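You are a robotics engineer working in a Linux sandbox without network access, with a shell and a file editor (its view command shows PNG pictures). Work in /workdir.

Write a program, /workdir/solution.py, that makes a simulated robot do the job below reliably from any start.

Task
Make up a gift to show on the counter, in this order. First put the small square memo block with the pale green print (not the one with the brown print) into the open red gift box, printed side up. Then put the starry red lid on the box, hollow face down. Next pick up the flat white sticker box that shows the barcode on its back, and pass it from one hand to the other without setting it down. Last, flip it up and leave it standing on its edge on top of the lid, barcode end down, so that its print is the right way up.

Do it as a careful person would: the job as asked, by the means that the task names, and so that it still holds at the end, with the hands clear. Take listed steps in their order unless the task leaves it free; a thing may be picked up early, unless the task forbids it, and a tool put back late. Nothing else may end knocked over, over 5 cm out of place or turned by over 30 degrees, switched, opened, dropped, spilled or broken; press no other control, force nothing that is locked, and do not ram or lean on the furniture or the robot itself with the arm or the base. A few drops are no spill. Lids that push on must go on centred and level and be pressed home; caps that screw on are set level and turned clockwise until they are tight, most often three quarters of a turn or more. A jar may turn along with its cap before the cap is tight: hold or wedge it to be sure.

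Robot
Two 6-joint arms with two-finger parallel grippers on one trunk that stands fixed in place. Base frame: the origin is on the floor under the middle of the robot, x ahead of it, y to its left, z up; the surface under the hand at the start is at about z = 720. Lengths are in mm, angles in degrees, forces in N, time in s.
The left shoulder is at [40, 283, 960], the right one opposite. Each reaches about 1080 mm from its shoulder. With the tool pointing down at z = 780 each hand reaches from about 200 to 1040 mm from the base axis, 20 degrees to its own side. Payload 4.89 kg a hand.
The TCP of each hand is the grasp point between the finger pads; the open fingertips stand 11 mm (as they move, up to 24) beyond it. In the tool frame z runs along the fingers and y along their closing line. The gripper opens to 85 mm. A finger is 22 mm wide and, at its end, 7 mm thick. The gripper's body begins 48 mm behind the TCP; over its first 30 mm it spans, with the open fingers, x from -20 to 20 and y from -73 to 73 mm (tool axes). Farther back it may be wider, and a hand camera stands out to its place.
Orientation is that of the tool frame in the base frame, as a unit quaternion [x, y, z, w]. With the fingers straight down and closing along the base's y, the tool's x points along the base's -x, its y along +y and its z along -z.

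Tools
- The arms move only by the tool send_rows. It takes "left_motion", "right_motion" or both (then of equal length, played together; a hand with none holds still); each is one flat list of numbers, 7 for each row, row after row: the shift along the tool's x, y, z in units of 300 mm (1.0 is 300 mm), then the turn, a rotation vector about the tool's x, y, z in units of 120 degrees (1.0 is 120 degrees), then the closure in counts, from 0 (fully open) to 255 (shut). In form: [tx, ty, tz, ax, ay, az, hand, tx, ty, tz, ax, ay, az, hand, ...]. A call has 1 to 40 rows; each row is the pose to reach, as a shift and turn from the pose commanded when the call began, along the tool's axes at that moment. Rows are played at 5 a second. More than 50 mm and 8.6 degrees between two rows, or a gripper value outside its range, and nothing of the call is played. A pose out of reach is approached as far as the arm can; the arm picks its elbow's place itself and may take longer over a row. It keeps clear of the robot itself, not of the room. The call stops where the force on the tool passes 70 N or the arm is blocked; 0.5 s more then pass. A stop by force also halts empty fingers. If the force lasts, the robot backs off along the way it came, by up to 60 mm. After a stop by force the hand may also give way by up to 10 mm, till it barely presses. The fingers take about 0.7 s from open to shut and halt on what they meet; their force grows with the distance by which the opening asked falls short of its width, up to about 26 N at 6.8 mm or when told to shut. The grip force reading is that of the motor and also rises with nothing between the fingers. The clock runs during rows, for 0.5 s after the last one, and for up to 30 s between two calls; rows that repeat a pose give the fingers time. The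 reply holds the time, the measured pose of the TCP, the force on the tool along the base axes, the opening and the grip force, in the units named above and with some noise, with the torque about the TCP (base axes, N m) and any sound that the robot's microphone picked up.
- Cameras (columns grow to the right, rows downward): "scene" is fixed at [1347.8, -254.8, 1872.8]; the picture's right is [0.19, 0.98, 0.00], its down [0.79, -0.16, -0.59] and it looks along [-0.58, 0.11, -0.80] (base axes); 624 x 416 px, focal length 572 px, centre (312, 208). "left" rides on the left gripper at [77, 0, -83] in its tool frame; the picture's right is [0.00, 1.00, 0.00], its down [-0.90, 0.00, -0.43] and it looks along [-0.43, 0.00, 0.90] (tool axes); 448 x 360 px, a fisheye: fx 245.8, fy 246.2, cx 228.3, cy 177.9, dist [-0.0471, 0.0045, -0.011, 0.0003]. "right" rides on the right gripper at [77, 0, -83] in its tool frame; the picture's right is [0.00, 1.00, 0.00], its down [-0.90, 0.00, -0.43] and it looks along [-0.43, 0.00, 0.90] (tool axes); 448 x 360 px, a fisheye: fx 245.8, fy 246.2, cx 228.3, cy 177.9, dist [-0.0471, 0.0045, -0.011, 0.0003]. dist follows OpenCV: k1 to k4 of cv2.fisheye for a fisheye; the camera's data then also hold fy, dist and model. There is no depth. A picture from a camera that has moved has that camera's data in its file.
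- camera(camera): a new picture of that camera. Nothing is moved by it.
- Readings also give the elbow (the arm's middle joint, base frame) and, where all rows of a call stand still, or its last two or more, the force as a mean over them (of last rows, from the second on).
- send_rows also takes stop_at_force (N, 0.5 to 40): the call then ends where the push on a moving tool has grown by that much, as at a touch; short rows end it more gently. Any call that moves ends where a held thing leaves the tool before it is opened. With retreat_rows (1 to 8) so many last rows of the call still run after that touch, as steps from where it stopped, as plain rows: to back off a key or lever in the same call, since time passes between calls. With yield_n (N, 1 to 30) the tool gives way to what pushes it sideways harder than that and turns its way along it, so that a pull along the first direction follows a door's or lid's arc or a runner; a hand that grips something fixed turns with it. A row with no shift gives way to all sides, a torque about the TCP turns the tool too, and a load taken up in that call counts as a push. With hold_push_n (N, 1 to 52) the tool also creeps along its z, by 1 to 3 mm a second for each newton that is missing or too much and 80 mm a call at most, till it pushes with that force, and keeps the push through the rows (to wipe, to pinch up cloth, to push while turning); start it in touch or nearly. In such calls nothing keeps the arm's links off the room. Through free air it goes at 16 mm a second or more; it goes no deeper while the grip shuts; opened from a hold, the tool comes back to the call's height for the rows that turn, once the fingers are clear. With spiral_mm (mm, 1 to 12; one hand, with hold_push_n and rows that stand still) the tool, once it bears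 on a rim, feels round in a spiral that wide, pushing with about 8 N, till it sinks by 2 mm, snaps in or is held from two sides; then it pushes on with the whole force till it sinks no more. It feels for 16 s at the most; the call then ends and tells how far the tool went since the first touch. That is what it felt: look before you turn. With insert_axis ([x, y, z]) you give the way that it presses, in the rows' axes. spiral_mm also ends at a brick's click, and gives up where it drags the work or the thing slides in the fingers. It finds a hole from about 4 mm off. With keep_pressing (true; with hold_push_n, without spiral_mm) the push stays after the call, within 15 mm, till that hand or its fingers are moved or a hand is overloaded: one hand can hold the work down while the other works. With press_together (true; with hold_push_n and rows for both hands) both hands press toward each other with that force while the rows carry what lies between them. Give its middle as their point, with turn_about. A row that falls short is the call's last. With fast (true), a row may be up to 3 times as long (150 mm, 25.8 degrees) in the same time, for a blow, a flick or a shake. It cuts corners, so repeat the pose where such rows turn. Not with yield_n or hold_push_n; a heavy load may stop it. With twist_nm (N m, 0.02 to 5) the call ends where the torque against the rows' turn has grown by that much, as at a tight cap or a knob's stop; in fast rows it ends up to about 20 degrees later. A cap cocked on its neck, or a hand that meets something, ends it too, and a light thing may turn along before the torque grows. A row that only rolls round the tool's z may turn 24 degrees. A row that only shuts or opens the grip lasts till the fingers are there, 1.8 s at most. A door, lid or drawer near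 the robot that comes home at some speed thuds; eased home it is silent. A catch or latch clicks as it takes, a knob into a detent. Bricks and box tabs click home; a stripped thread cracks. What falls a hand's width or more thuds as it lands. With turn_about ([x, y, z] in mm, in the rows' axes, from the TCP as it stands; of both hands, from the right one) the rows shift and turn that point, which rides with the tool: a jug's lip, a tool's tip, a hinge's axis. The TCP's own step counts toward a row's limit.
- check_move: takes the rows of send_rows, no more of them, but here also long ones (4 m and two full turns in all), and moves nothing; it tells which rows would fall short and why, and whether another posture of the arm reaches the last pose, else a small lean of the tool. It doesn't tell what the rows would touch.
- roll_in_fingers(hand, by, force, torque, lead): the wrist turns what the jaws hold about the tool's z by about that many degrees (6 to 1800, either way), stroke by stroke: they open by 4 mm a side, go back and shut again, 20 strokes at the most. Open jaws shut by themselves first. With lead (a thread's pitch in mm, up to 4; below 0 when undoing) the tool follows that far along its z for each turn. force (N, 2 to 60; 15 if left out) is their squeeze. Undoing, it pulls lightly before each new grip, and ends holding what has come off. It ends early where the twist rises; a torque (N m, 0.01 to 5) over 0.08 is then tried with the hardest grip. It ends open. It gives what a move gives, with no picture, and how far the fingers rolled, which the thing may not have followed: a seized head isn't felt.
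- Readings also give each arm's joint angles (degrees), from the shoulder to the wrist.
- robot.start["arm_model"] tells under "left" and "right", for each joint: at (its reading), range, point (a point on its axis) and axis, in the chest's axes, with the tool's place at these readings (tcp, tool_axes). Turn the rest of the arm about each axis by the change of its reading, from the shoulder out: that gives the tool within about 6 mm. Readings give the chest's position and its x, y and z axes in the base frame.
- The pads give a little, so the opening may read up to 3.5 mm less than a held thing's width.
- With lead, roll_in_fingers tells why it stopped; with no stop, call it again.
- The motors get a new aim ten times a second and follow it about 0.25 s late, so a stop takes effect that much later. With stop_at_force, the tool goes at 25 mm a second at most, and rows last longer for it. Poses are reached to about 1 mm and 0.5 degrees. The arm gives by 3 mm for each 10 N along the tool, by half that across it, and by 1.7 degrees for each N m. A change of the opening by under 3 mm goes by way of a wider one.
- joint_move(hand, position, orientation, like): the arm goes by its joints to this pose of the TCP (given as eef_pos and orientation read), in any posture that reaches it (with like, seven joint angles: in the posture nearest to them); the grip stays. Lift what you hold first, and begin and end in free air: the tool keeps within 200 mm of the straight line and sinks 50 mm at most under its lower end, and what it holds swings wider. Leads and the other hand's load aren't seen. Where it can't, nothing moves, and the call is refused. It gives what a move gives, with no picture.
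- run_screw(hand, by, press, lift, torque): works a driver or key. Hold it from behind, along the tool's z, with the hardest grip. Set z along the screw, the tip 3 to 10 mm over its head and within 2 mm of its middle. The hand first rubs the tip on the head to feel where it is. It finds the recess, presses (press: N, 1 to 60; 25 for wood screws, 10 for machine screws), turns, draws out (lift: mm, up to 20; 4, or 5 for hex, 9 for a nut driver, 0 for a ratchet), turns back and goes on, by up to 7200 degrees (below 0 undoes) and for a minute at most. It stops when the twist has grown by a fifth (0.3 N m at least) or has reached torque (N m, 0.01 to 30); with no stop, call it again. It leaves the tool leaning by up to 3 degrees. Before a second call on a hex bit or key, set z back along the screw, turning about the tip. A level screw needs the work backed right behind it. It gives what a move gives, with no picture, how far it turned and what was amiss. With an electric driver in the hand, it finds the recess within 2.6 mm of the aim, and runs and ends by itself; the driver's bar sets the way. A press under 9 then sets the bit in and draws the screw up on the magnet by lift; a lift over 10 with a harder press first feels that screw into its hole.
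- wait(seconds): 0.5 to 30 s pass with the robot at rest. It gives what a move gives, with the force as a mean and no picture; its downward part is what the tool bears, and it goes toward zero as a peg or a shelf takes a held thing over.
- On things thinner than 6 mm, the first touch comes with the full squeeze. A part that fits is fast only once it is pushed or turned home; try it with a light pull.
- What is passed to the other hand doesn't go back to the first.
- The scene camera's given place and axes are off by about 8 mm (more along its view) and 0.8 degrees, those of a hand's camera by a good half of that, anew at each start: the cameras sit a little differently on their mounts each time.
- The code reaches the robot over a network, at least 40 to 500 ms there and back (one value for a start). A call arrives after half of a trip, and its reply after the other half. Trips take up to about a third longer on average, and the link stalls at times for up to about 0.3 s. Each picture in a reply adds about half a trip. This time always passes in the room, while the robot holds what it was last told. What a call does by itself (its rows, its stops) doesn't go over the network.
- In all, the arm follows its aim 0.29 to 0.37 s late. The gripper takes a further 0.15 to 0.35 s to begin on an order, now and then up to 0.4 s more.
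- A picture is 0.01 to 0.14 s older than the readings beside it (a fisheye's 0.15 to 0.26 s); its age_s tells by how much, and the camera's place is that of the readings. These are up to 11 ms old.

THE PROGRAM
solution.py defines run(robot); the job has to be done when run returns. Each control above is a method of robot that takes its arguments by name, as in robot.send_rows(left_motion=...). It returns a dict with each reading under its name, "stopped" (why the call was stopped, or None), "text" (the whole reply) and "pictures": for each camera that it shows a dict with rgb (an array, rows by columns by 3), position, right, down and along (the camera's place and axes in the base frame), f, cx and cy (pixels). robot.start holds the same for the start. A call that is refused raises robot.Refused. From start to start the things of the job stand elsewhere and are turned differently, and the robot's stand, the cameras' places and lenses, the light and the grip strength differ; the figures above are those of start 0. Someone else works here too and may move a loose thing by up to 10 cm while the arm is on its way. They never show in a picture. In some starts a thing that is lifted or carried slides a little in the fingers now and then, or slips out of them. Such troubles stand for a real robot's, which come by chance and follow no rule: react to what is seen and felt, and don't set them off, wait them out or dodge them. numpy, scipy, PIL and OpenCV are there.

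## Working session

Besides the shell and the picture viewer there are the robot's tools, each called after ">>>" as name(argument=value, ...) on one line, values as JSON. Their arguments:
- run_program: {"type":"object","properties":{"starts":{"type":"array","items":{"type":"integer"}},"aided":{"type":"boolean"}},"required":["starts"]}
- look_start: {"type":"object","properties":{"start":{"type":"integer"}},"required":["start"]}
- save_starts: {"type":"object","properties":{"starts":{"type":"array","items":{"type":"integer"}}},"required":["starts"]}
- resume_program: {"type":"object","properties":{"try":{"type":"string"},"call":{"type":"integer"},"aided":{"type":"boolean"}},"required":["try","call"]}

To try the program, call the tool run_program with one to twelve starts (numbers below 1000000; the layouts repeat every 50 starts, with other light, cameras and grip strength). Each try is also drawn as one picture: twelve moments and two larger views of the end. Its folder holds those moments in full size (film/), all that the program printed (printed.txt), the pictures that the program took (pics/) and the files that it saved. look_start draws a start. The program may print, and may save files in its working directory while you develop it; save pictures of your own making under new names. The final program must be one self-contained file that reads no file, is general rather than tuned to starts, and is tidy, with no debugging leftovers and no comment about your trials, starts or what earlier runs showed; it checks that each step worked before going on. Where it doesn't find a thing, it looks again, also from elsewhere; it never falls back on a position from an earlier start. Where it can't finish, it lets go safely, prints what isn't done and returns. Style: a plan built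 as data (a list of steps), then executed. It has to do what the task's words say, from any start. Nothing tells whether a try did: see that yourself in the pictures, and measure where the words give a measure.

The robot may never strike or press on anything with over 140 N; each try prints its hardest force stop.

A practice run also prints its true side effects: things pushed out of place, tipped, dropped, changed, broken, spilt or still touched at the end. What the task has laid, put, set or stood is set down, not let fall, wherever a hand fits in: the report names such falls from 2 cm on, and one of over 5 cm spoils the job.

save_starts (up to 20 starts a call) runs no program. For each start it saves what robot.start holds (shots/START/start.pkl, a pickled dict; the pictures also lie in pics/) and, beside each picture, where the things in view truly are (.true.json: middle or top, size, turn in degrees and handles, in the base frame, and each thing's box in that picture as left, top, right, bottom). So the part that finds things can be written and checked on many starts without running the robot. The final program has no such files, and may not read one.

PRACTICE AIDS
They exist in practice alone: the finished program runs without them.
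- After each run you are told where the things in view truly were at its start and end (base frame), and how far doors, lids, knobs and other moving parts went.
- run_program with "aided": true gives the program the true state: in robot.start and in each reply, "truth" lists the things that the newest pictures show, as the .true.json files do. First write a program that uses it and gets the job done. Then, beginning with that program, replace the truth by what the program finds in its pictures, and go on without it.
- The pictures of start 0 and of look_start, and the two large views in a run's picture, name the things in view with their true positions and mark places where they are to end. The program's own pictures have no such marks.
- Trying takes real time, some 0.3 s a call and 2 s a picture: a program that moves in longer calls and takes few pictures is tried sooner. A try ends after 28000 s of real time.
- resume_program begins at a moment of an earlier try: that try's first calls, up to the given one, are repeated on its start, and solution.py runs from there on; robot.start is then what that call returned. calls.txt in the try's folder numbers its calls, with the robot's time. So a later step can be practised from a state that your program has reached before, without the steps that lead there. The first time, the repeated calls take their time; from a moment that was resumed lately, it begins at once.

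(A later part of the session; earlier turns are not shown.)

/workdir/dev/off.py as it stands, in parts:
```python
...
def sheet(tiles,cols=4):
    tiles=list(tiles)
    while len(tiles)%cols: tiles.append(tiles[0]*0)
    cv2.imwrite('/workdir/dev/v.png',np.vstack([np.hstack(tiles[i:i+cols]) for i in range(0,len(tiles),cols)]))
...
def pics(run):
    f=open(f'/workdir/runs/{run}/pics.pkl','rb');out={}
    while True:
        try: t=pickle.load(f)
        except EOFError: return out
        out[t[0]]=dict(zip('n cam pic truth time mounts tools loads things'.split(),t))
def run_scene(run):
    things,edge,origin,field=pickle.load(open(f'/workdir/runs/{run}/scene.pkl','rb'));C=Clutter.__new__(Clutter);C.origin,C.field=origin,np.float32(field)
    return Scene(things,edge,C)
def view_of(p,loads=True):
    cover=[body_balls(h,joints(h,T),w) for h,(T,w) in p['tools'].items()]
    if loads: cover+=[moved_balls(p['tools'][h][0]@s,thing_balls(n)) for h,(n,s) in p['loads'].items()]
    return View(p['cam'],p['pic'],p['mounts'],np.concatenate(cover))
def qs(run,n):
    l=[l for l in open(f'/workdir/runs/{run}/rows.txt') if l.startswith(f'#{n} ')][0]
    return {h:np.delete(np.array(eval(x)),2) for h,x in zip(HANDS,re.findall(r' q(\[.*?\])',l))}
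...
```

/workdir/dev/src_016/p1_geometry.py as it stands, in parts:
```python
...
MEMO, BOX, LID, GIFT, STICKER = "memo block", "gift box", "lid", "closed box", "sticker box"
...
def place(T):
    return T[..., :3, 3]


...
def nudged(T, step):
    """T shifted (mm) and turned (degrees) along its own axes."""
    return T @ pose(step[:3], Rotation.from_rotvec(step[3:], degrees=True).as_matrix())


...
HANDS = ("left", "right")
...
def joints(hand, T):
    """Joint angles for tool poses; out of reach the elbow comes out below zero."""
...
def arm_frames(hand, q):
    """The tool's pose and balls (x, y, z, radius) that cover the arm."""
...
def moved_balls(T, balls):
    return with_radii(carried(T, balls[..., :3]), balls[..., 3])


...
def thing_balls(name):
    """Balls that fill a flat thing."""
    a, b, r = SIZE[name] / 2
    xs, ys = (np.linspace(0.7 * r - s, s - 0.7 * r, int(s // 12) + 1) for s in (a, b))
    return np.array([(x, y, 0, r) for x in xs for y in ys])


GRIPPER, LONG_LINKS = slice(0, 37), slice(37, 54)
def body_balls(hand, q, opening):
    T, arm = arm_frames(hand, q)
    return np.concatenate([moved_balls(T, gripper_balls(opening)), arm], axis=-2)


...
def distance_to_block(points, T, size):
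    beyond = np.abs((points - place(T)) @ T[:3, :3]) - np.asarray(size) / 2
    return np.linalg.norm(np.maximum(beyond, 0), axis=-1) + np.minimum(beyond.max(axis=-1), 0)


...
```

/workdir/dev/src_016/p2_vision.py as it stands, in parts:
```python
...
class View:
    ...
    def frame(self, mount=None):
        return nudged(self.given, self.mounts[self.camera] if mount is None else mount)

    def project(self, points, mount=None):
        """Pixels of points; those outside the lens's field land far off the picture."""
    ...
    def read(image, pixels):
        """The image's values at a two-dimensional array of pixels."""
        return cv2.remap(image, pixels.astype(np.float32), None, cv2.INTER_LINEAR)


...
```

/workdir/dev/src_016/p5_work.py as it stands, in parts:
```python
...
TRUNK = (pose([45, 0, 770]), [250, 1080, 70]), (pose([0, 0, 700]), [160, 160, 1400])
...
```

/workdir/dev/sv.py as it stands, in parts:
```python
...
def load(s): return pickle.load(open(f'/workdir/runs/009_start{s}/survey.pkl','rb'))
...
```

View /workdir/runs/016_start11/film.png

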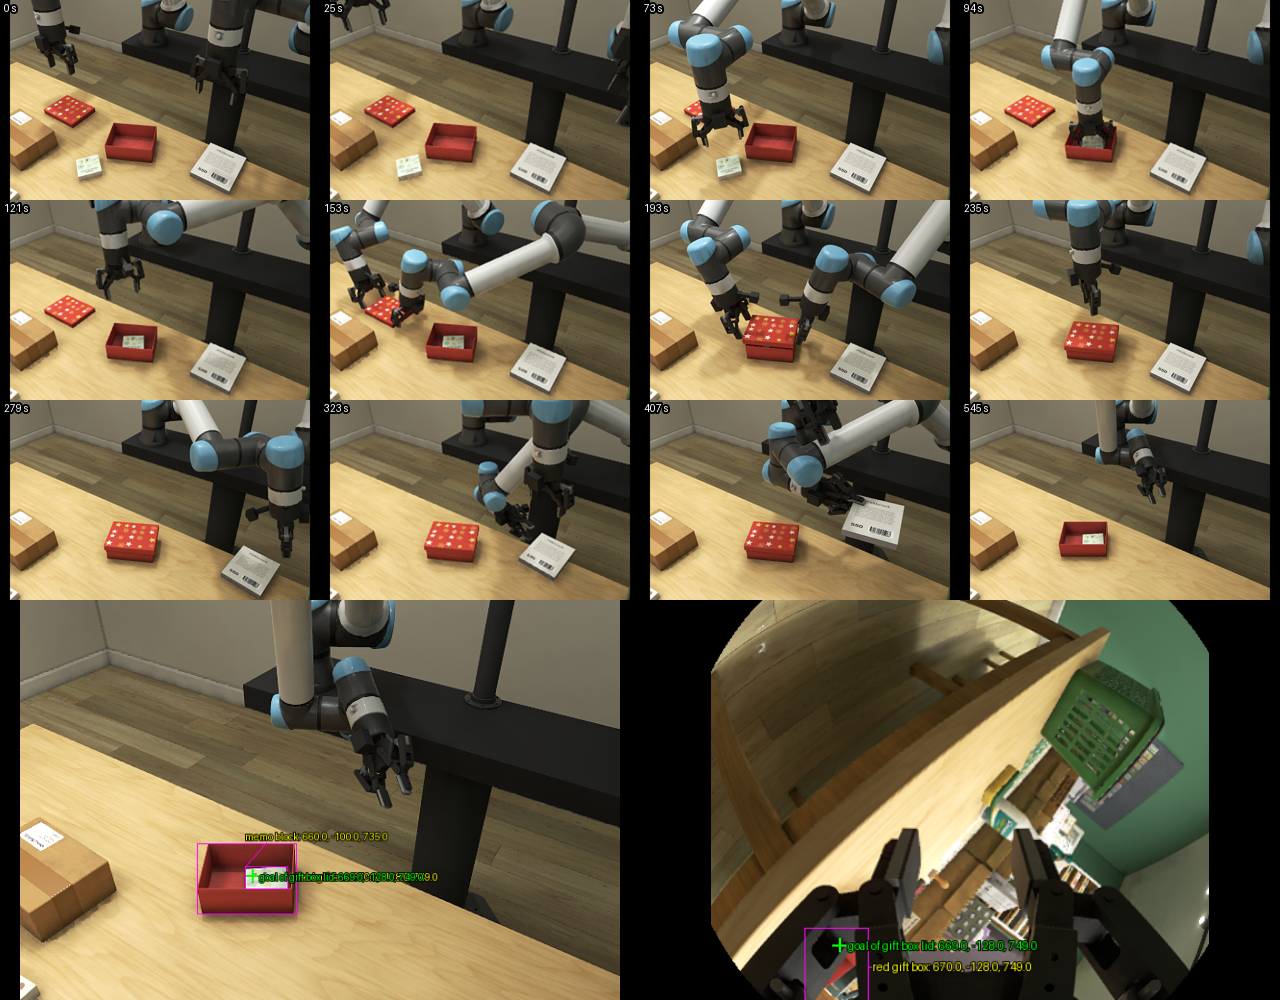

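```bash
cd /workdir; cat dev/rows.py; python dev/rows.py runs/016_start11 161 186; grep -v truth runs/016_start11/log.txt | awk '$2>="#160"' | sed -n 1,200p | grep -E '#1(6|7|8[0-4])' | cut -c1-330
```

```text
import sys,re,numpy as np
np.set_printoptions(suppress=True,linewidth=200,precision=1)
for l in open(sys.argv[1]+'/rows.txt'):
    n=int(l.split()[0][1:])
    if int(sys.argv[2])<=n<=int(sys.argv[3]):
        v=[np.array(eval(x)) for x in re.findall(r'\[[-\d., e]*\]',l)]
        w=re.findall(r' w([\d.-]+)',l);d=v[0]-v[4]
        print(l.split()[0],l.split()[1],re.findall(r"motion': (\d+)",l)[:1],'L',v[0],v[1],'R',v[4],v[5],'sep',np.linalg.norm(d).round(1),'dz',d[2].round(1),w,l.split(']')[-1].strip()[:70])
#161 329.6 ['18'] L [456.8  78.5 728.6] [-0.7  0.1 -0.2] R [ 427.9 -400.9 1077.2] [ 0.6 -0.4  0.4] sep 593.4 dz -348.6 ['44.5', '85.0'] 
#162 331.0 ['3'] L [463.3  84.1 728.6] [ 0.  -0.4 -0.1] R [ 428.2 -400.7 1077.2] [-0.1  0.9  0.9] sep 598.2 dz -348.6 ['44.5', '85.0'] 
#163 334.6 ['14'] L [483.5 136.1 730.8] [0.9 0.5 0.5] R [ 428.2 -400.7 1077.2] [-0.4 -0.3  1. ] sep 641.3 dz -346.4 ['44.5', '85.0'] 
#164 336.9 ['1'] L [483.5 136.1 730.5] [0.3 0.6 0.8] R [ 428.2 -400.7 1077.2] [-0.5 -0.6  1.1] sep 641.4 dz -346.7 ['17.6', '85.0'] 
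#165 338.1 ['2'] L [483.6 136.1 730.5] [0.9 0.  0.1] R [ 428.2 -400.7 1077.2] [-1.   0.2  0.1] sep 641.4 dz -346.7 ['17.6', '85.0'] 
#166 340.5 ['8'] L [483.5 136.5 779.8] [ 0.8 -0.5 -0.7] R [ 428.2 -400.7 1077.2] [-0.3 -0.2 -0.4] sep 616.5 dz -297.4 ['17.6', '85.0'] 
#167 354.6 ['40'] L [ 640.2  289.3 1051.9] [-0.3 -1.3 -1.4] R [ 428.3 -400.8 1077.1] [-0.1 -0.8 -0.9] sep 722.3 dz -25.2 ['17.6', '85.0'] 
#168 360.0 ['23'] L [ 529.5 -146.4  932. ] [-0.1  0.1 -0.4] R [ 428.2 -400.8 1077.2] [0.5 0.6 0. ] sep 309.9 dz -145.2 ['17.6', '85.0'] 
#169 364.8 ['13'] L [ 529.5 -146.2  931.8] [ 0.6 -0.1  0. ] R [ 581.3 -146.4 1164.6] [-0.3  0.1 -0.7] sep 238.5 dz -232.8 ['17.6', '85.0'] 
#170 365.9 [] L [ 529.4 -146.4  931.8] [0.2 0.2 0.1] R [ 581.3 -146.3 1164.5] [0.2 0.7 0. ] sep 238.4 dz -232.7 ['17.6', '85.0'] 
#173 372.6 ['19'] L [ 529.4 -146.3  931.8] [ 0.   0.5 -0.6] R [596.9 -95.8 955.5] [ 0.2  0.7 -0.1] sep 87.6 dz -23.7 ['17.6', '44.0'] 
#174 374.2 ['1'] L [ 529.4 -146.4  931.8] [ 0.9 -0.4 -0.8] R [596.9 -95.8 955.4] [ 0.   0.1 -0.8] sep 87.6 dz -23.6 ['17.6', '64.1'] 
#175 375.6 ['8'] L [ 529.4 -146.4  931.8] [ 0.4  0.6 -1.2] R [595.8 -96.9 971.9] [ 0.1 -0.2  0.4] sep 92.0 dz -40.1 ['17.6', '64.1'] 
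#176 383.0 ['26'] L [ 529.4 -146.4  931.9] [ 0.4 -0.8 -0.7] R [ 430.3 -399.8 1077.4] [-0.1  0.3 -0.5] sep 308.5 dz -145.5 ['17.6', '85.3'] 
#177 395.6 ['40'] L [ 449.2  384.1 1073.3] [ 0.5 -0.8  0.3] R [ 430.7 -399.8 1077.3] [ 0.2 -0.1 -0.4] sep 784.1 dz -4.0 ['17.6', '85.3'] 
#178 400.4 ['20'] L [601.2 143.5 966.4] [0.2 0.2 0.3] R [ 430.7 -399.8 1077.3] [0.2 0.  0.2] sep 580.1 dz -110.9 ['17.6', '85.3'] 
#179 405.2 ['16'] L [601.2 144.  966.5] [ 0.2  0.  -0.8] R [ 652.    79.2 1168.8] [ 0.3 -0.4  0.2] sep 218.4 dz -202.3 ['17.6', '85.3'] 
#180 406.3 [] L [601.2 143.8 966.5] [-0.2  1.  -1.3] R [ 652.1   79.1 1168.6] [-0.2 -0.3  1.1] sep 218.2 dz -202.1 ['17.6', '85.3'] 
#183 416.0 ['32'] L [603.1 195.  865.3] [-285.6   72.1 -126.3] R [498.2  61.3 981.1] [-3.4 -5.2  2.2] sep 205.6 dz -115.8 ['14.3', '43.9'] stopped in row 31 (left hand): the force on the tool passed its limit 
#184 419.3 ['1'] L [265.2 242.8 657.6] [1071.1  952.4  475.3] R [378.9   6.7 828.6] [  7.  -42.9 -59.6] sep 312.9 dz -171.0 ['12.9', '43.9'] stopped in row 1 (left hand): the arm was blocked (forearm on the othe
#185 424.5 ['1'] L [121.8 610.1 700.7] [-76.2  10.6 -12.6] R [397.5  -0.8 818.7] [ 1.9 -3.3 -0.2] sep 680.5 dz -118.0 ['2.0', '43.9'] stopped in row 1 (left hand): the force on the tool passed its limit a
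#186 437.2 ['1'] L [-203.7  561.6  793.6] [-497.6 -403.2  380.6] R [398.3  -0.3 817.6] [ 0.1 -0.5  0.1] sep 823.8 dz -24.0 ['2.5', '43.9'] stopped in row 1 (left hand): the force on the tool passed its limit a
 323.8 #160 r770 locate  sticker box [right] -> True [[531.0, 184.5, 729.0] h-6.6 z[0.0, 0.0, 1.0]]
 323.8 #160 r770 glance  sticker box [right] -> True
 329.6 #161 r778 travel  right [[430.0, -400.0, 1080.0] h180.0 z[0.0, 0.0, -1.0]] 85.00 -> None
 334.6 #163 r786 feel_way  {left:[[483.1, 136.2, 729.0] h158.4 z[0.37, 0.93, 0.0]]} -> None
 338.1 #165 r793 grasp  left sticker box [[531.0, 184.5, 729.0] h-6.6 z[0.0, 0.0, 1.0]] -> None
 340.5 #166 r798 ===== pass the sticker box to the other hand {closed box:[[667.2, -94.1, 751.0] h115.8 z[0.0, 0.0, 1.0]]}
 340.5 #166 r798 find_lost  -> None
 340.5 #166 r801 easiest pass the sticker box -> Move(2.00,pass,sticker box,{'left': ('[[-41.5, -53.6, 1.5] h165.0 z[0.26, 0.97, -0.0]]', 44.0), 'right': ('[[-59.0, 0.0, 0.0] h105.0 z[0.97, 0.26, 0.0]]', 44.0)},[[570.0, -200.0, 930.0] h-105.0 z[0.0, 0.0, 1.0]])
 360.0 #168 r846 travel  left [[529.0, -146.0, 931.5] h60.0 z[0.87, -0.5, -0.0]] -> None
 364.8 #169 r858 travel  right [[580.0, -147.2, 1165.3] h-100.0 z[-0.03, -0.17, -0.98]] 85.00 -> None
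 365.9 #172 r864 follow [-1.1, 1.8, 0.0, 0.0, 0.0, 3.0] fit(s=1.00,f=68,n=143)
 365.9 #172 r864 follow_sticker  left -> None
 365.9 #172 r865 easiest pass the sticker box -> Move(2.25,pass,sticker box,{'left': ('[[-43.2, -53.2, 1.5] h162.0 z[0.31, 0.95, -0.0]]', 44.0), 'right': ('[[-59.0, 21.0, 0.0] h105.0 z[0.97, 0.26, 0.0]]', 44.0)},[[572.6, -199.6, 930.3] h-101.8 z[0.0, 0.0, 1.0]])
 372.6 #173 r880 !! travel  right [[601.7, -81.3, 930.1] h3.2 z[0.06, -1.0, 0.0]] 44.00 -> the right hand fell short
 375.6 #175 r886 recover  -> None
 375.6 #175 r886 find_lost  -> None
 383.0 #176 r902 travel  right [[430.0, -400.0, 1080.0] h180.0 z[0.0, 0.0, -1.0]] 85.00 -> None
 383.0 #176 r905 easiest pass the sticker box -> Move(2.49,pass,sticker box,{'left': ('[[-43.2, -53.2, 1.5] h162.0 z[0.31, 0.95, -0.0]]', 44.0), 'right': ('[[-59.0, 0.0, 0.0] h105.0 z[0.97, 0.26, 0.0]]', 44.0)},[[630.0, 200.0, 960.0] h15.0 z[0.0, 0.0, 1.0]])
 400.4 #178 r943 travel  left [[602.0, 137.4, 961.5] h177.0 z[0.05, 1.0, -0.0]] -> None
 405.2 #179 r952 travel  right [[650.8, 77.6, 1166.4] h100.0 z[-0.09, 0.49, -0.87]] 85.00 -> None
 406.3 #182 r957 follow [8.1, -1.6, 0.0, 0.0, 0.0, -5.7] fit(s=0.78,f=41,n=145)
 406.3 #182 r957 follow_sticker  left -> None
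 406.3 #182 r958 easiest pass the sticker box -> Move(2.27,pass,sticker box,{'left': ('[[-45.9, -56.4, 1.5] h167.7 z[0.21, 0.98, -0.0]]', 44.0), 'right': ('[[-59.0, 0.0, 0.0] h105.0 z[0.97, 0.26, 0.0]]', 44.0)},[[636.1, 207.6, 964.2] h10.5 z[0.0, 0.01, 1.0]])
 406.3 #183 r978 STOP stopped in row 31 (left hand): the force on the tool passed its limit at 352 N (the readings are from after the stop) (hand on the other arm); the commanded pose is now the measured one
 406.3 #183 r978 SOUND : crack
 416.0 #183 r978 !! travel  right [[519.4, 168.9, 965.1] h115.5 z[0.9, 0.43, -0.01]] 44.00 -> stopped in row 31 (left hand): the force on the tool passed its limit at 352 N (the readings are from after the stop) (hand on the other arm); the commanded pose is now the measured one
 416.0 #184 r986 STOP stopped in row 1 (left hand): the arm was blocked (forearm on the other arm); the commanded pose is now the measured one
 416.0 #184 r986 SOUND : thud, thud, thud
 419.3 #184 r986 !! recover  -> stopped in row 1 (left hand): the arm was blocked (forearm on the other arm); the commanded pose is now the measured one
```

```bash
cd /workdir; export OMP_NUM_THREADS=1; cat > /tmp/t7.py <<'E'
exec(open('/workdir/dev/off.py').read())
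np.set_printoptions(suppress=True,linewidth=200,precision=1)
def show(run,ns):
    print(run)
    for n in ns:
        try: q=qs(run,n)
        except IndexError: continue
        l=[l for l in open(f'/workdir/runs/{run}/rows.txt') if l.startswith(f'#{n} ')][0]
        B={h:body_balls(h,q[h],44.) for h in HANDS}
        D=np.linalg.norm(B['left'][:,None,:3]-B['right'][None,:,:3],axis=-1)-B['left'][:,None,3]-B['right'][None,:,3]
        print(n,l.split()[1],q['left'],q['right'],'gap',D.min().round(),np.unravel_index(D.argmin(),D.shape)[0],np.unravel_index(D.argmin(),D.shape)[1])
show('016_start11',range(161,186))
show('016_start16',range(163,200))
show('016_start19',range(170,200))
E
python /tmp/t7.py; python - <<'E'
import pickle
s=pickle.load(open('/workdir/shots/0/start.pkl','rb'))
for j in s['arm_model']['left']['joints'] if 'joints' in s['arm_model']['left'] else [s['arm_model']['left']]: print(j)
E
```

```text
016_start11
161 329.6 [ 49.6  65.4  76.4  52.  152.3  90. ] [-18.6 -20.2 116.   95.7  89.6 -18.7] gap 190.0 43 39
162 331.0 [ 48.8  65.5  76.4  51.6 153.1  90.1] [-18.5 -20.1 115.9  95.7  89.7 -18.6] gap 194.0 43 39
163 334.6 [ 44.   62.4  83.9  56.3 157.6  90.1] [-18.5 -20.1 115.9  95.7  89.7 -18.6] gap 224.0 43 39
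164 336.9 [ 44.   62.4  84.   56.6 157.6  89.8] [-18.5 -20.1 115.9  95.7  89.7 -18.6] gap 224.0 43 39
165 338.1 [ 44.   62.4  84.   56.6 157.6  89.8] [-18.5 -20.1 115.9  95.7  89.7 -18.6] gap 224.0 43 39
166 340.5 [ 43.9  56.9  85.9  53.1 157.6  89.8] [-18.5 -20.1 115.9  95.7  89.7 -18.6] gap 233.0 43 40
167 354.6 [  1.8   3.6 111.7 143.7  95.1 -40.7] [-18.5 -20.1 115.9  95.7  89.7 -18.6] gap 342.0 43 43
168 360.0 [ 44.8  56.2 102.1 248.2 104.9 -90. ] [-18.5 -20.1 115.9  95.7  89.7 -18.6] gap 229.0 43 40
169 364.8 [ 44.8  56.2 102.1 248.2 104.9 -90. ] [ 18.3  15.3  68.6  78.9  99.2 -61.1] gap 164.0 19 1
170 365.9 [ 44.8  56.2 102.1 248.2 104.9 -90. ] [ 18.3  15.3  68.6  79.   99.1 -61.1] gap 164.0 19 1
173 372.6 [ 44.8  56.2 102.1 248.2 104.9 -90. ] [ 36.1  62.7  38.9  19.7 141.  -87.2] gap 8.0 43 43
174 374.2 [ 44.8  56.2 102.1 248.2 104.9 -90. ] [ 36.1  62.7  39.   19.7 141.  -87.2] gap 8.0 43 43
175 375.6 [ 44.8  56.2 102.1 248.2 104.9 -90. ] [ 36.1  61.7  38.5  18.3 141.  -87.3] gap 6.0 43 43
176 383.0 [ 44.8  56.2 102.1 248.2 104.9 -90. ] [-18.1 -19.9 115.8  96.   89.9 -18.1] gap 230.0 43 40
177 395.6 [ -6.7  -3.  101.1  78.9 102.7   5. ] [-18.1 -19.8 115.7  96.   90.  -18. ] gap 338.0 43 43
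178 400.4 [ 33.8  57.1  50.9  19.2 148.   88.7] [-18.1 -19.8 115.7  96.   89.9 -18.1] gap 245.0 58 25
179 405.2 [ 33.8  57.1  50.9  19.2 148.   88.7] [ 21.1  31.1  52.6  90.1  60.5 102.9] gap 16.0 51 0
180 406.3 [ 33.8  57.1  50.9  19.2 148.   88.7] [ 21.   31.1  52.7  90.2  60.5 102.8] gap 16.0 51 0
183 416.0 [ 31.5  67.8  58.   -1.8 158.9 119.7] [ 38.4  33.5 124.2 231.4  97.   82.6] gap 3.0 50 3
184 419.3 [ 63.   97.6 108.3 -49.5 172.7 178.4] [ 32.2  45.6 142.5 245.3  77.6  57. ] gap 1.0 45 36
185 424.5 [-40.4 104.3 130.9 -65.  171.7 179. ] [ 27.9  51.9 141.2 254.5  70.7  48.5] gap 318.0 37 36
016_start16
163 400.1 [ 50.5  66.2  74.   50.6 151.9  89.6] [-18.1 -20.  115.4  95.2  89.9 -17.8] gap 185.0 43 39
164 401.8 [ 49.7  65.8  75.1  51.4 152.7  89.6] [-18.  -20.  115.4  95.1  90.  -17.8] gap 189.0 43 39
165 405.7 [ 45.   63.3  82.1  55.1 157.4  90.7] [-18.  -20.  115.4  95.1  90.  -17.8] gap 218.0 43 39
166 407.6 [ 45.   63.5  81.9  54.1 157.4  91.2] [-18.  -20.  115.4  95.1  90.  -17.8] gap 217.0 43 39
167 409.1 [ 45.   63.5  81.9  54.2 157.4  91.1] [-18.  -20.  115.4  95.1  90.  -17.8] gap 217.0 43 39
168 411.8 [ 45.   58.   83.8  50.6 157.4  91. ] [-18.  -20.  115.4  95.1  90.  -17.8] gap 227.0 43 40
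169 425.5 [  2.4   3.9 111.4 144.9  94.7 -41.5] [-18.  -20.  115.4  95.1  90.  -17.8] gap 343.0 43 43
170 431.0 [ 44.6  52.9 103.2 246.7 104.4 -90.1] [-18.  -20.  115.4  95.1  90.  -17.8] gap 234.0 62 37
171 435.7 [ 44.6  52.9 103.3 246.7 104.3 -90.1] [ 18.5  15.4  64.   74.6  99.1 -61.2] gap 166.0 19 1
172 437.2 [ 44.6  52.9 103.3 246.7 104.4 -90.1] [ 18.5  15.3  64.   74.6  99.  -61.2] gap 167.0 19 1
175 445.0 [ 44.6  52.9 103.2 246.7 104.4 -90.1] [ 36.7  61.6  37.6  16.2 138.4 -87.9] gap 21.0 43 43
176 446.9 [ 44.6  52.9 103.2 246.7 104.4 -90.1] [ 36.7  61.6  37.6  16.2 138.4 -87.9] gap 21.0 43 43
177 448.6 [ 44.6  52.9 103.2 246.7 104.4 -90.1] [ 36.7  61.4  36.5  14.9 138.4 -87.9] gap 21.0 43 43
178 456.5 [ 44.6  52.9 103.2 246.7 104.4 -90.1] [-18.3 -19.9 115.3  95.4  90.  -18.1] gap 233.0 62 37
179 469.8 [ -2.1   4.5  94.6  71.2 107.4  15.5] [-18.3 -19.9 115.3  95.4  90.  -18.1] gap 349.0 43 43
180 474.5 [ 33.1  58.7  48.2  17.6 145.6  89.2] [-18.3 -19.9 115.3  95.3  90.  -18.1] gap 256.0 58 25
181 487.5 [ 10.7  18.2 102.2 159.9 104.3 -49.8] [-18.3 -19.9 115.3  95.4  90.  -18.1] gap 346.0 43 43
182 492.8 [ 47.7  67.1  85.6 243.3 122.3 -90.4] [-18.3 -19.9 115.3  95.3  90.  -18.1] gap 197.0 43 39
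183 497.9 [ 47.7  67.   85.7 243.3 122.3 -90.4] [ 16.9  22.1  67.   84.5  99.1 -63.1] gap 168.0 19 1
184 499.4 [ 47.7  67.   85.7 243.2 122.3 -90.4] [ 16.8  22.1  67.1  84.6  99.  -63.1] gap 168.0 19 1
187 508.4 [ 47.7  67.   85.7 243.2 122.3 -90.4] [-18.1 -20.1 115.5  95.5  89.8 -18. ] gap 198.0 43 39
188 522.7 [-12.3 -10.2 107.8  87.2  94.3  -5.5] [-18.1 -20.1 115.6  95.5  89.8 -17.9] gap 322.0 43 43
189 528.2 [ 30.8  65.5  48.5  23.3 127.2  90.2] [-18.2 -20.1 115.6  95.5  89.8 -17.9] gap 304.0 58 17
190 533.7 [ 30.8  65.5  48.4  23.3 127.1  90.1] [34.4 49.5 22.8 69.2 80.6 74.1] gap 10.0 50 0
191 535.2 [ 30.8  65.5  48.4  23.3 127.1  90.1] [34.3 49.4 22.8 69.3 80.6 74. ] gap 12.0 50 0
194 543.4 [ 30.8  65.5  48.4  23.3 127.1  90.1] [-18.  -19.5 115.3  95.7  89.9 -18. ] gap 302.0 58 17
195 556.9 [ 10.6  -9.3 138.7 175.   84.6 -36.4] [-17.9 -19.5 115.3  95.7  90.  -17.9] gap 349.0 43 43
196 562.3 [ 22.8  59.9  83.9 234.8  35.4 -89.4] [-17.9 -19.5 115.3  95.7  90.  -17.9] gap 253.0 1 1
197 566.7 [ 22.8  59.9  83.9 234.8  35.4 -89.4] [ 5.  17.9 59.8 68.7 85.8 24.4] gap 168.0 19 3
198 568.1 [ 22.8  59.9  83.9 234.8  35.4 -89.4] [ 5.  17.8 59.8 68.8 85.8 24.4] gap 169.0 19 3
016_start19
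170 418.4 [ 49.7  66.8  72.9  49.6 151.3  90. ] [-18.3 -20.2 116.   96.   89.9 -18.5] gap 188.0 43 39
171 422.2 [ 45.   63.8  80.7  54.3 155.5  90. ] [-18.3 -20.2 116.   96.   89.9 -18.6] gap 217.0 43 39
172 424.0 [ 45.   63.8  80.7  54.4 155.5  90. ] [-18.3 -20.2 116.   96.   89.9 -18.6] gap 217.0 43 39
173 425.4 [ 45.   63.8  80.7  54.4 155.5  89.9] [-18.3 -20.2 116.   96.   89.9 -18.6] gap 217.0 43 39
174 428.0 [ 45.1  58.4  82.5  51.  155.4  89.8] [-18.3 -20.2 116.   96.   89.9 -18.5] gap 226.0 43 40
175 440.9 [  9.7   9.4 111.1 160.9  96.6 -50.7] [-18.3 -20.2 116.   96.   89.9 -18.5] gap 339.0 43 43
176 446.1 [ 44.8  56.5 102.5 249.4 105.  -90.2] [-18.3 -20.2 116.   96.   89.9 -18.5] gap 229.0 43 40
177 451.0 [ 44.8  56.5 102.5 249.3 105.  -90.2] [ 18.5  14.7  69.5  79.3  98.8 -61. ] gap 165.0 19 1
178 452.4 [ 44.8  56.5 102.5 249.3 105.  -90.2] [ 18.5  14.7  69.5  79.3  98.8 -61. ] gap 165.0 19 1
181 459.9 [ 44.8  56.5 102.5 249.3 105.  -90.2] [ 37.1  64.2  37.8  17.1 138.9 -87.8] gap 3.0 43 43
182 461.5 [ 44.8  56.5 102.5 249.3 105.  -90.2] [ 37.1  64.2  37.8  17.1 138.9 -87.8] gap 3.0 43 43
183 463.1 [ 44.8  56.5 102.5 249.3 105.  -90.2] [ 37.   63.5  37.5  16.1 138.9 -87.8] gap 2.0 43 43
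184 470.7 [ 44.8  56.5 102.5 249.3 105.1 -90.2] [-18.  -19.7 115.   95.3  90.  -18.4] gap 230.0 43 40
185 483.2 [ -6.6  -3.4  99.3  76.2 102.    5.4] [-18.  -19.7 115.   95.3  90.1 -18.4] gap 337.0 43 43
186 488.1 [ 30.4  50.7  47.4  14.3 141.7  82.4] [-18.  -19.7 115.   95.3  90.1 -18.4] gap 276.0 62 25
187 494.2 [ 33.3  58.2  48.   17.4 145.3  88.7] [-18.  -19.7 115.   95.3  90.1 -18.4] gap 251.0 58 25
188 507.6 [ 16.8  21.9 138.4 227.9  73.3 -56.9] [-18.  -19.7 115.   95.3  90.1 -18.4] gap 333.0 43 43
189 511.4 [ 21.2  58.7  94.7 243.2  36.7 -90.3] [-18.  -19.7 115.   95.3  90.1 -18.4] gap 275.0 1 1
190 516.0 [ 21.2  58.7  94.7 243.3  36.7 -90.3] [ 18.2  14.1  70.3  79.8  98.9 -61. ] gap 161.0 17 1
191 517.4 [ 21.2  58.7  94.7 243.3  36.7 -90.3] [ 18.1  14.   70.4  79.8  98.9 -61. ] gap 162.0 17 1
194 524.7 [ 21.2  58.7  94.7 243.3  36.7 -90.3] [-19.3  51.3  69.   30.2  45.1 -90. ] gap 127.0 2 0
195 528.9 [ 21.2  58.7  94.7 243.3  36.7 -90.3] [-15.1  46.9  77.3  34.2  40.9 -90. ] gap 63.0 1 1
196 530.5 [ 21.2  58.7  94.6 243.3  36.6 -90.2] [-15.2  46.7  77.5  34.4  40.8 -90. ] gap 63.0 1 1
197 531.9 [ 21.2  58.7  94.7 243.3  36.6 -90.2] [-15.2  46.7  77.6  34.4  40.7 -90. ] gap 63.0 1 1
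198 533.5 [ 21.2  58.7  94.7 243.3  36.6 -90.2] [-15.2  46.7  77.6  34.5  40.7 -89.9] gap 63.0 1 1
199 536.1 [ 15.1  56.1 103.4 249.4  30.6 -90.2] [-15.2  46.7  77.6  34.4  40.7 -89.9] gap 127.0 1 1
{'at': [8.18, 18.96, 0.0, 95.39, 114.35, 90.0, 8.17], 'range': [[-170.0, 170.0], [-95.0, 112.0], [0.0, 0.0], [2.0, 164.0], [-66.0, 273.0], [-170.0, 170.0], [-175.0, 175.0]], 'point': [[60.0, 420.0, 0.0], [40.4, 283.4, 0.0], [40.4, 283.4, 0.0], [195.7, 393.4, 401.9], [549.2, 342.6, 240.4], [531.1, 216.9, 240.4], [630.1, 202.7, 140.4]], 'axis': [[0.0, 0.0, -1.0], [0.1423, 0.9898, 0.0], [0.0, 0.0, 0.0], [0.1423, 0.9898, 0.0], [-0.1423, -0.9898, 0.0], [0.9898, -0.1423, 0.0001], [-0.0001, 0.0001, 1.0]], 'slides': [False, False, False, False, False, False, False], 'tcp': [630.1, 202.7, -1.7], 'tool_axes': [[-1.0, 0.0002, -0.0001], [0.0002, 1.0, -0.0001], [0.0001, -0.0001, -1.0]]}
```

```bash
cd /workdir; export OMP_NUM_THREADS=1; cat > /tmp/t8.py <<'E'
exec(open('/workdir/dev/off.py').read())
np.set_printoptions(suppress=True,linewidth=200,precision=1)
def gap(a,b):
    D=np.linalg.norm(a[:,None,:3]-b[None,:,:3],axis=-1)-a[:,None,3]-b[None,:,3];return D.min().round(),*map(int,np.unravel_index(D.argmin(),D.shape))
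for run,n,k in(('016_start11',178,171),('016_start16',180,173),('016_start19',186,179),('016_start19',187,179)):
    P=pics(run);seat=P[k]['loads']['left'][1];q=qs(run,n)['left'];T,arm=arm_frames('left',q);B=body_balls('left',q,18.)
    print(run,n,'load-own arm',gap(moved_balls(T@seat,thing_balls(STICKER)),arm),'gripper-own',gap(B[GRIPPER],B[LONG_LINKS]))
E
python /tmp/t8.py; python dev/rows.py runs/016_start13 186 198; grep -E '#(18[7-9]|19[0-9]) ' runs/016_start13/log.txt | grep -v truth | cut -c1-300; ls runs/016_start13 runs/016_start13/film; sed -n '190,196p' runs/016_start13/calls.txt | cut -c1-300
```

```text
016_start11 178 load-own arm (np.float64(97.0), 0, 14) gripper-own (np.float64(24.0), 25, 15)
016_start16 180 load-own arm (np.float64(92.0), 0, 14) gripper-own (np.float64(25.0), 25, 15)
016_start19 186 load-own arm (np.float64(85.0), 0, 14) gripper-own (np.float64(25.0), 25, 15)
016_start19 187 load-own arm (np.float64(92.0), 0, 14) gripper-own (np.float64(25.0), 25, 15)
#187 492.6 ['8'] L [ 431.2  399.9 1079.1] [ 0.6 -0.2 -0.2] R [496.8 235.9 728.9] [ 0.6  0.5 -0.5] sep 392.2 dz 350.2 ['85.4', '44.1'] 
#188 494.3 ['3'] L [ 431.6  399.8 1079.1] [-0.2  0.6 -0.1] R [504.7 242.3 729. ] [-0.2 -0.5  0.5] sep 390.8 dz 350.1 ['85.4', '44.1'] 
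#189 498.1 ['13'] L [ 431.5  399.8 1079.2] [-0.3  0.6 -0.3] R [533.4 288.9 731.1] [-0.2  0.3  0.7] sep 379.3 dz 348.1 ['85.4', '44.1'] 
#190 499.8 ['1'] L [ 431.6  399.8 1079.2] [ 0.5  0.5 -0.4] R [533.4 288.8 730.7] [ 0.3  0.5 -0.3] sep 379.7 dz 348.5 ['85.4', '18.0'] 
#191 501.3 ['2'] L [ 431.6  399.8 1079.1] [ 0.1 -0.4  0.3] R [533.4 288.9 730.8] [ 0.2 -0.4 -0.3] sep 379.4 dz 348.3 ['85.4', '18.0'] 
#192 504.0 ['8'] L [ 431.5  399.8 1079.1] [ 0.2 -0.3 -0.1] R [532.9 288.7 779. ] [ 0.4  0.6 -0.2] sep 335.7 dz 300.1 ['85.4', '18.0'] 
#193 512.3 ['21'] L [ 431.7  399.5 1079.2] [-0.2 -0.5  0.2] R [561.7 248.5 869.9] [ 0.4 -0.3  0.2] sep 289.0 dz 209.3 ['84.8', '18.0'] stopped in row 9 (right hand): the arm was blocked (forearm on somethi
#194 522.4 ['18'] L [ 431.6  399.7 1079.1] [0.1 0.  0.1] R [754.9  -3.2 931.7] [-0.3 -0.2 -1.5] sep 537.2 dz 147.4 ['84.8', '18.0'] 
#195 527.4 ['15'] L [ 770.6   62.3 1167.8] [0.7 0.  0.5] R [754.9  -3.3 931.7] [ 0.   0.8 -0.5] sep 245.5 dz 236.1 ['84.8', '18.0'] 
#196 528.8 [] L [ 770.5   62.7 1168.2] [ 1.2 -0.4 -0.1] R [754.9  -3.2 931.8] [ 0.1  0.4 -0.8] sep 245.9 dz 236.4 ['85.0', '18.0'] 
 492.6 #187 r1065 travel  left [[430.0, 400.0, 1080.0] h180.0 z[0.0, 0.0, -1.0]] 85.00 -> None
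 498.1 #189 r1073 feel_way  {right:[[533.5, 289.1, 729.0] h147.6 z[0.54, 0.84, 0.0]]} -> None
 501.3 #191 r1078 grasp  right sticker box [[577.7, 340.8, 729.0] h-2.4 z[0.0, 0.0, 1.0]] -> None
 504.0 #192 r1083 ===== pass the sticker box to the other hand {closed box:[[824.9, 90.3, 751.0] h105.7 z[0.0, 0.0, 1.0]]}
 504.0 #192 r1083 find_lost  -> None
 504.0 #192 r1087 easiest pass the sticker box -> Move(1.17,pass,sticker box,{'right': ('[[-42.1, -53.7, 1.8] h150.3 z[0.5, 0.87, -0.0]]', 44.0), 'left': ('[[-59.0, 0.0, 0.0] h90.0 z[1.0, -0.0, 0.0]]', 44.0)},[[798.0, 50.0, 930.0] h0.0 z[0.0, 0.0, 1.0]])
 504.0 #193 r1105 STOP stopped in row 9 (right hand): the arm was blocked (forearm on something outside); the commanded pose is now the measured one
 512.3 #193 r1105 !! travel  right [[755.9, -3.7, 931.8] h150.3 z[0.5, 0.87, -0.0]] -> stopped in row 9 (right hand): the arm was blocked (forearm on something outside); the commanded pose is now the measured one
 512.3 #193 r1105 recover  -> None
 512.3 #193 r1105 find_lost  -> None
 512.3 #193 r1109 easiest pass the sticker box -> Move(1.17,pass,sticker box,{'right': ('[[-42.1, -53.7, 1.8] h150.3 z[0.5, 0.87, -0.0]]', 44.0), 'left': ('[[-59.0, 0.0, 0.0] h90.0 z[1.0, -0.0, 0.0]]', 44.0)},[[798.0, 50.0, 930.0] h0.0 z[0.0, 0.0, 1.0]])
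 522.4 #194 r1130 travel  right [[755.9, -3.7, 931.8] h150.3 z[0.5, 0.87, -0.0]] -> None
 527.4 #195 r1141 travel  left [[769.4, 60.4, 1168.9] h160.0 z[0.16, -0.06, -0.98]] 85.00 -> None
 528.8 #198 r1149 follow [-0.2, 0.4, 0.0, -0.0, -0.0, -0.1] fit(s=1.00,f=71,n=147)
 528.8 #198 r1149 follow_sticker  right -> None
 528.8 #198 r1149 easiest pass the sticker box -> Move(1.19,pass,sticker box,{'right': ('[[-41.8, -54.2, 1.8] h150.4 z[0.49, 0.87, -0.0]]', 44.0), 'left': ('[[-59.0, 0.0, 0.0] h90.0 z[1.0, -0.0, 0.0]]', 44.0)},[[797.1, 50.7, 929.9] h-0.4 z[-0.0, 0.0, 1.0]])
 536.7 #199 r1164 travel  left [[673.1, 51.5, 929.8] h89.6 z[1.0, -0.01, 0.0]] 44.00 -> None
runs/016_start13:
calls.txt
film
film.png
log.txt
pics
pics.pkl
printed.txt
rows.txt
scene.pkl
solution.py

runs/016_start13/film:
00_0s.png
01_24s.png
02_86s.png
03_105s.png
04_136s.png
05_186s.png
06_264s.png
07_325s.png
08_396s.png
09_466s.png
10_577s.png
11_612s.png
190 499.8 s send_rows
191 501.3 s send_rows
192 504.0 s send_rows
193 512.3 s send_rows
194 522.4 s send_rows
195 527.4 s send_rows
196 528.8 s wait
```

```bash
cd /workdir; export OMP_NUM_THREADS=1; cat > /tmp/t9.py <<'E'
exec(open('/workdir/dev/off.py').read())
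np.set_printoptions(suppress=True,linewidth=200,precision=1)
run='016_start13';S=run_scene(run)
for n in (189,192,193,194):
    q=qs(run,n)['right'];T,arm=arm_frames('right',q)
    d=distance_to_block(arm[:,:3],nudged(S.edge,[500,0,-500,0,0,0]),[1000,3000,1000])-arm[:,3]
    print(n,q,d.min().round(),d.argmin(),arm[d.argmin()],[ (distance_to_block(arm[:,:3],*b)-arm[:,3]).min().round() for b in TRUNK])
print(place(S.edge))
E
python /tmp/t9.py; grep '^#193' runs/016_start13/rows.txt
```

```text
189 [ 42.9  86.9  67.2 244.1  75.   90.1] 5.0 17 [506.5 -25.5 630.4  46. ] [np.float64(95.0), np.float64(38.0)]
192 [ 42.9  80.5  72.8 243.2  75.   89.6] 6.0 17 [506.3 -25.8 679.9  46. ] [np.float64(95.0), np.float64(38.0)]
193 [ 38.   68.7  83.2 242.3  69.6  90.1] 12.0 17 [526.8 -74.4 768.6  46. ] [np.float64(95.0), np.float64(58.0)]
194 [  7.2  62.2  83.9 235.7  37.1  89.2] 47.0 21 [ 633.  -212.6  812.8   46. ] [np.float64(95.0), np.float64(137.0)]
[558.   0. 720.]
#193 512.3 send_rows {'right_motion': 21} [431.7, 399.5, 1079.2] F[-0.2, -0.5, 0.2] M[0.02, 0.02, -0.01] w84.8 g0.0 q[-18.0, -19.6, 0.0, 115.3, 95.7, 89.9, -18.1] | [561.7, 248.5, 869.9] F[0.4, -0.3, 0.2] M[-0.01, 0.06, -0.01] w18.0 g7.4 q[38.0, 68.7, 0.0, 83.2, 242.3, 69.6, 90.1] stopped in row 9 (right hand): the arm was blocked (forearm on something outside); the commanded pose is now the measured one
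```

```bash
cd /workdir; export OMP_NUM_THREADS=1; cat > /tmp/t10.py <<'E'
exec(open('/workdir/dev/off.py').read())
tiles=[]
for run,ks in (('016_start11',(159,172,182)),('016_start13',(186,198))):
    P=pics(run)
    for k in ks:
        k=min((j for j in P if P[j]['cam']=='scene'),key=lambda j:abs(j-k));p=P[k];v=view_of(p)
        s=3;im=cv2.resize(np.uint8(v.rgb[...,::-1]),None,fx=s,fy=s,interpolation=cv2.INTER_CUBIC)
        pts=[]
        for h,(T,w) in p['tools'].items():
            B=body_balls(h,joints(h,T),w)[37:];px=v.project(B[:,:3]);d=(B[:,:3]-place(v.frame()))@v.frame()[:3,2]
            m=np.zeros(im.shape[:2],np.uint8)
            for a,r in zip(px,B[:,3]*v.lens['f']/d): cv2.circle(m,tuple(np.int32((a+.5)*s)),int(r*s),1,-1)
            cs,_=cv2.findContours(m,cv2.RETR_LIST,cv2.CHAIN_APPROX_NONE);cv2.drawContours(im,cs,-1,(0,255,0) if h=='left' else (0,0,255),1)
        tiles.append(im[:700,500:1500])
sheet([tiles[i] for i in (0,1,2,3)],2)
E
python /tmp/t10.py
```

```text
(no output)
```

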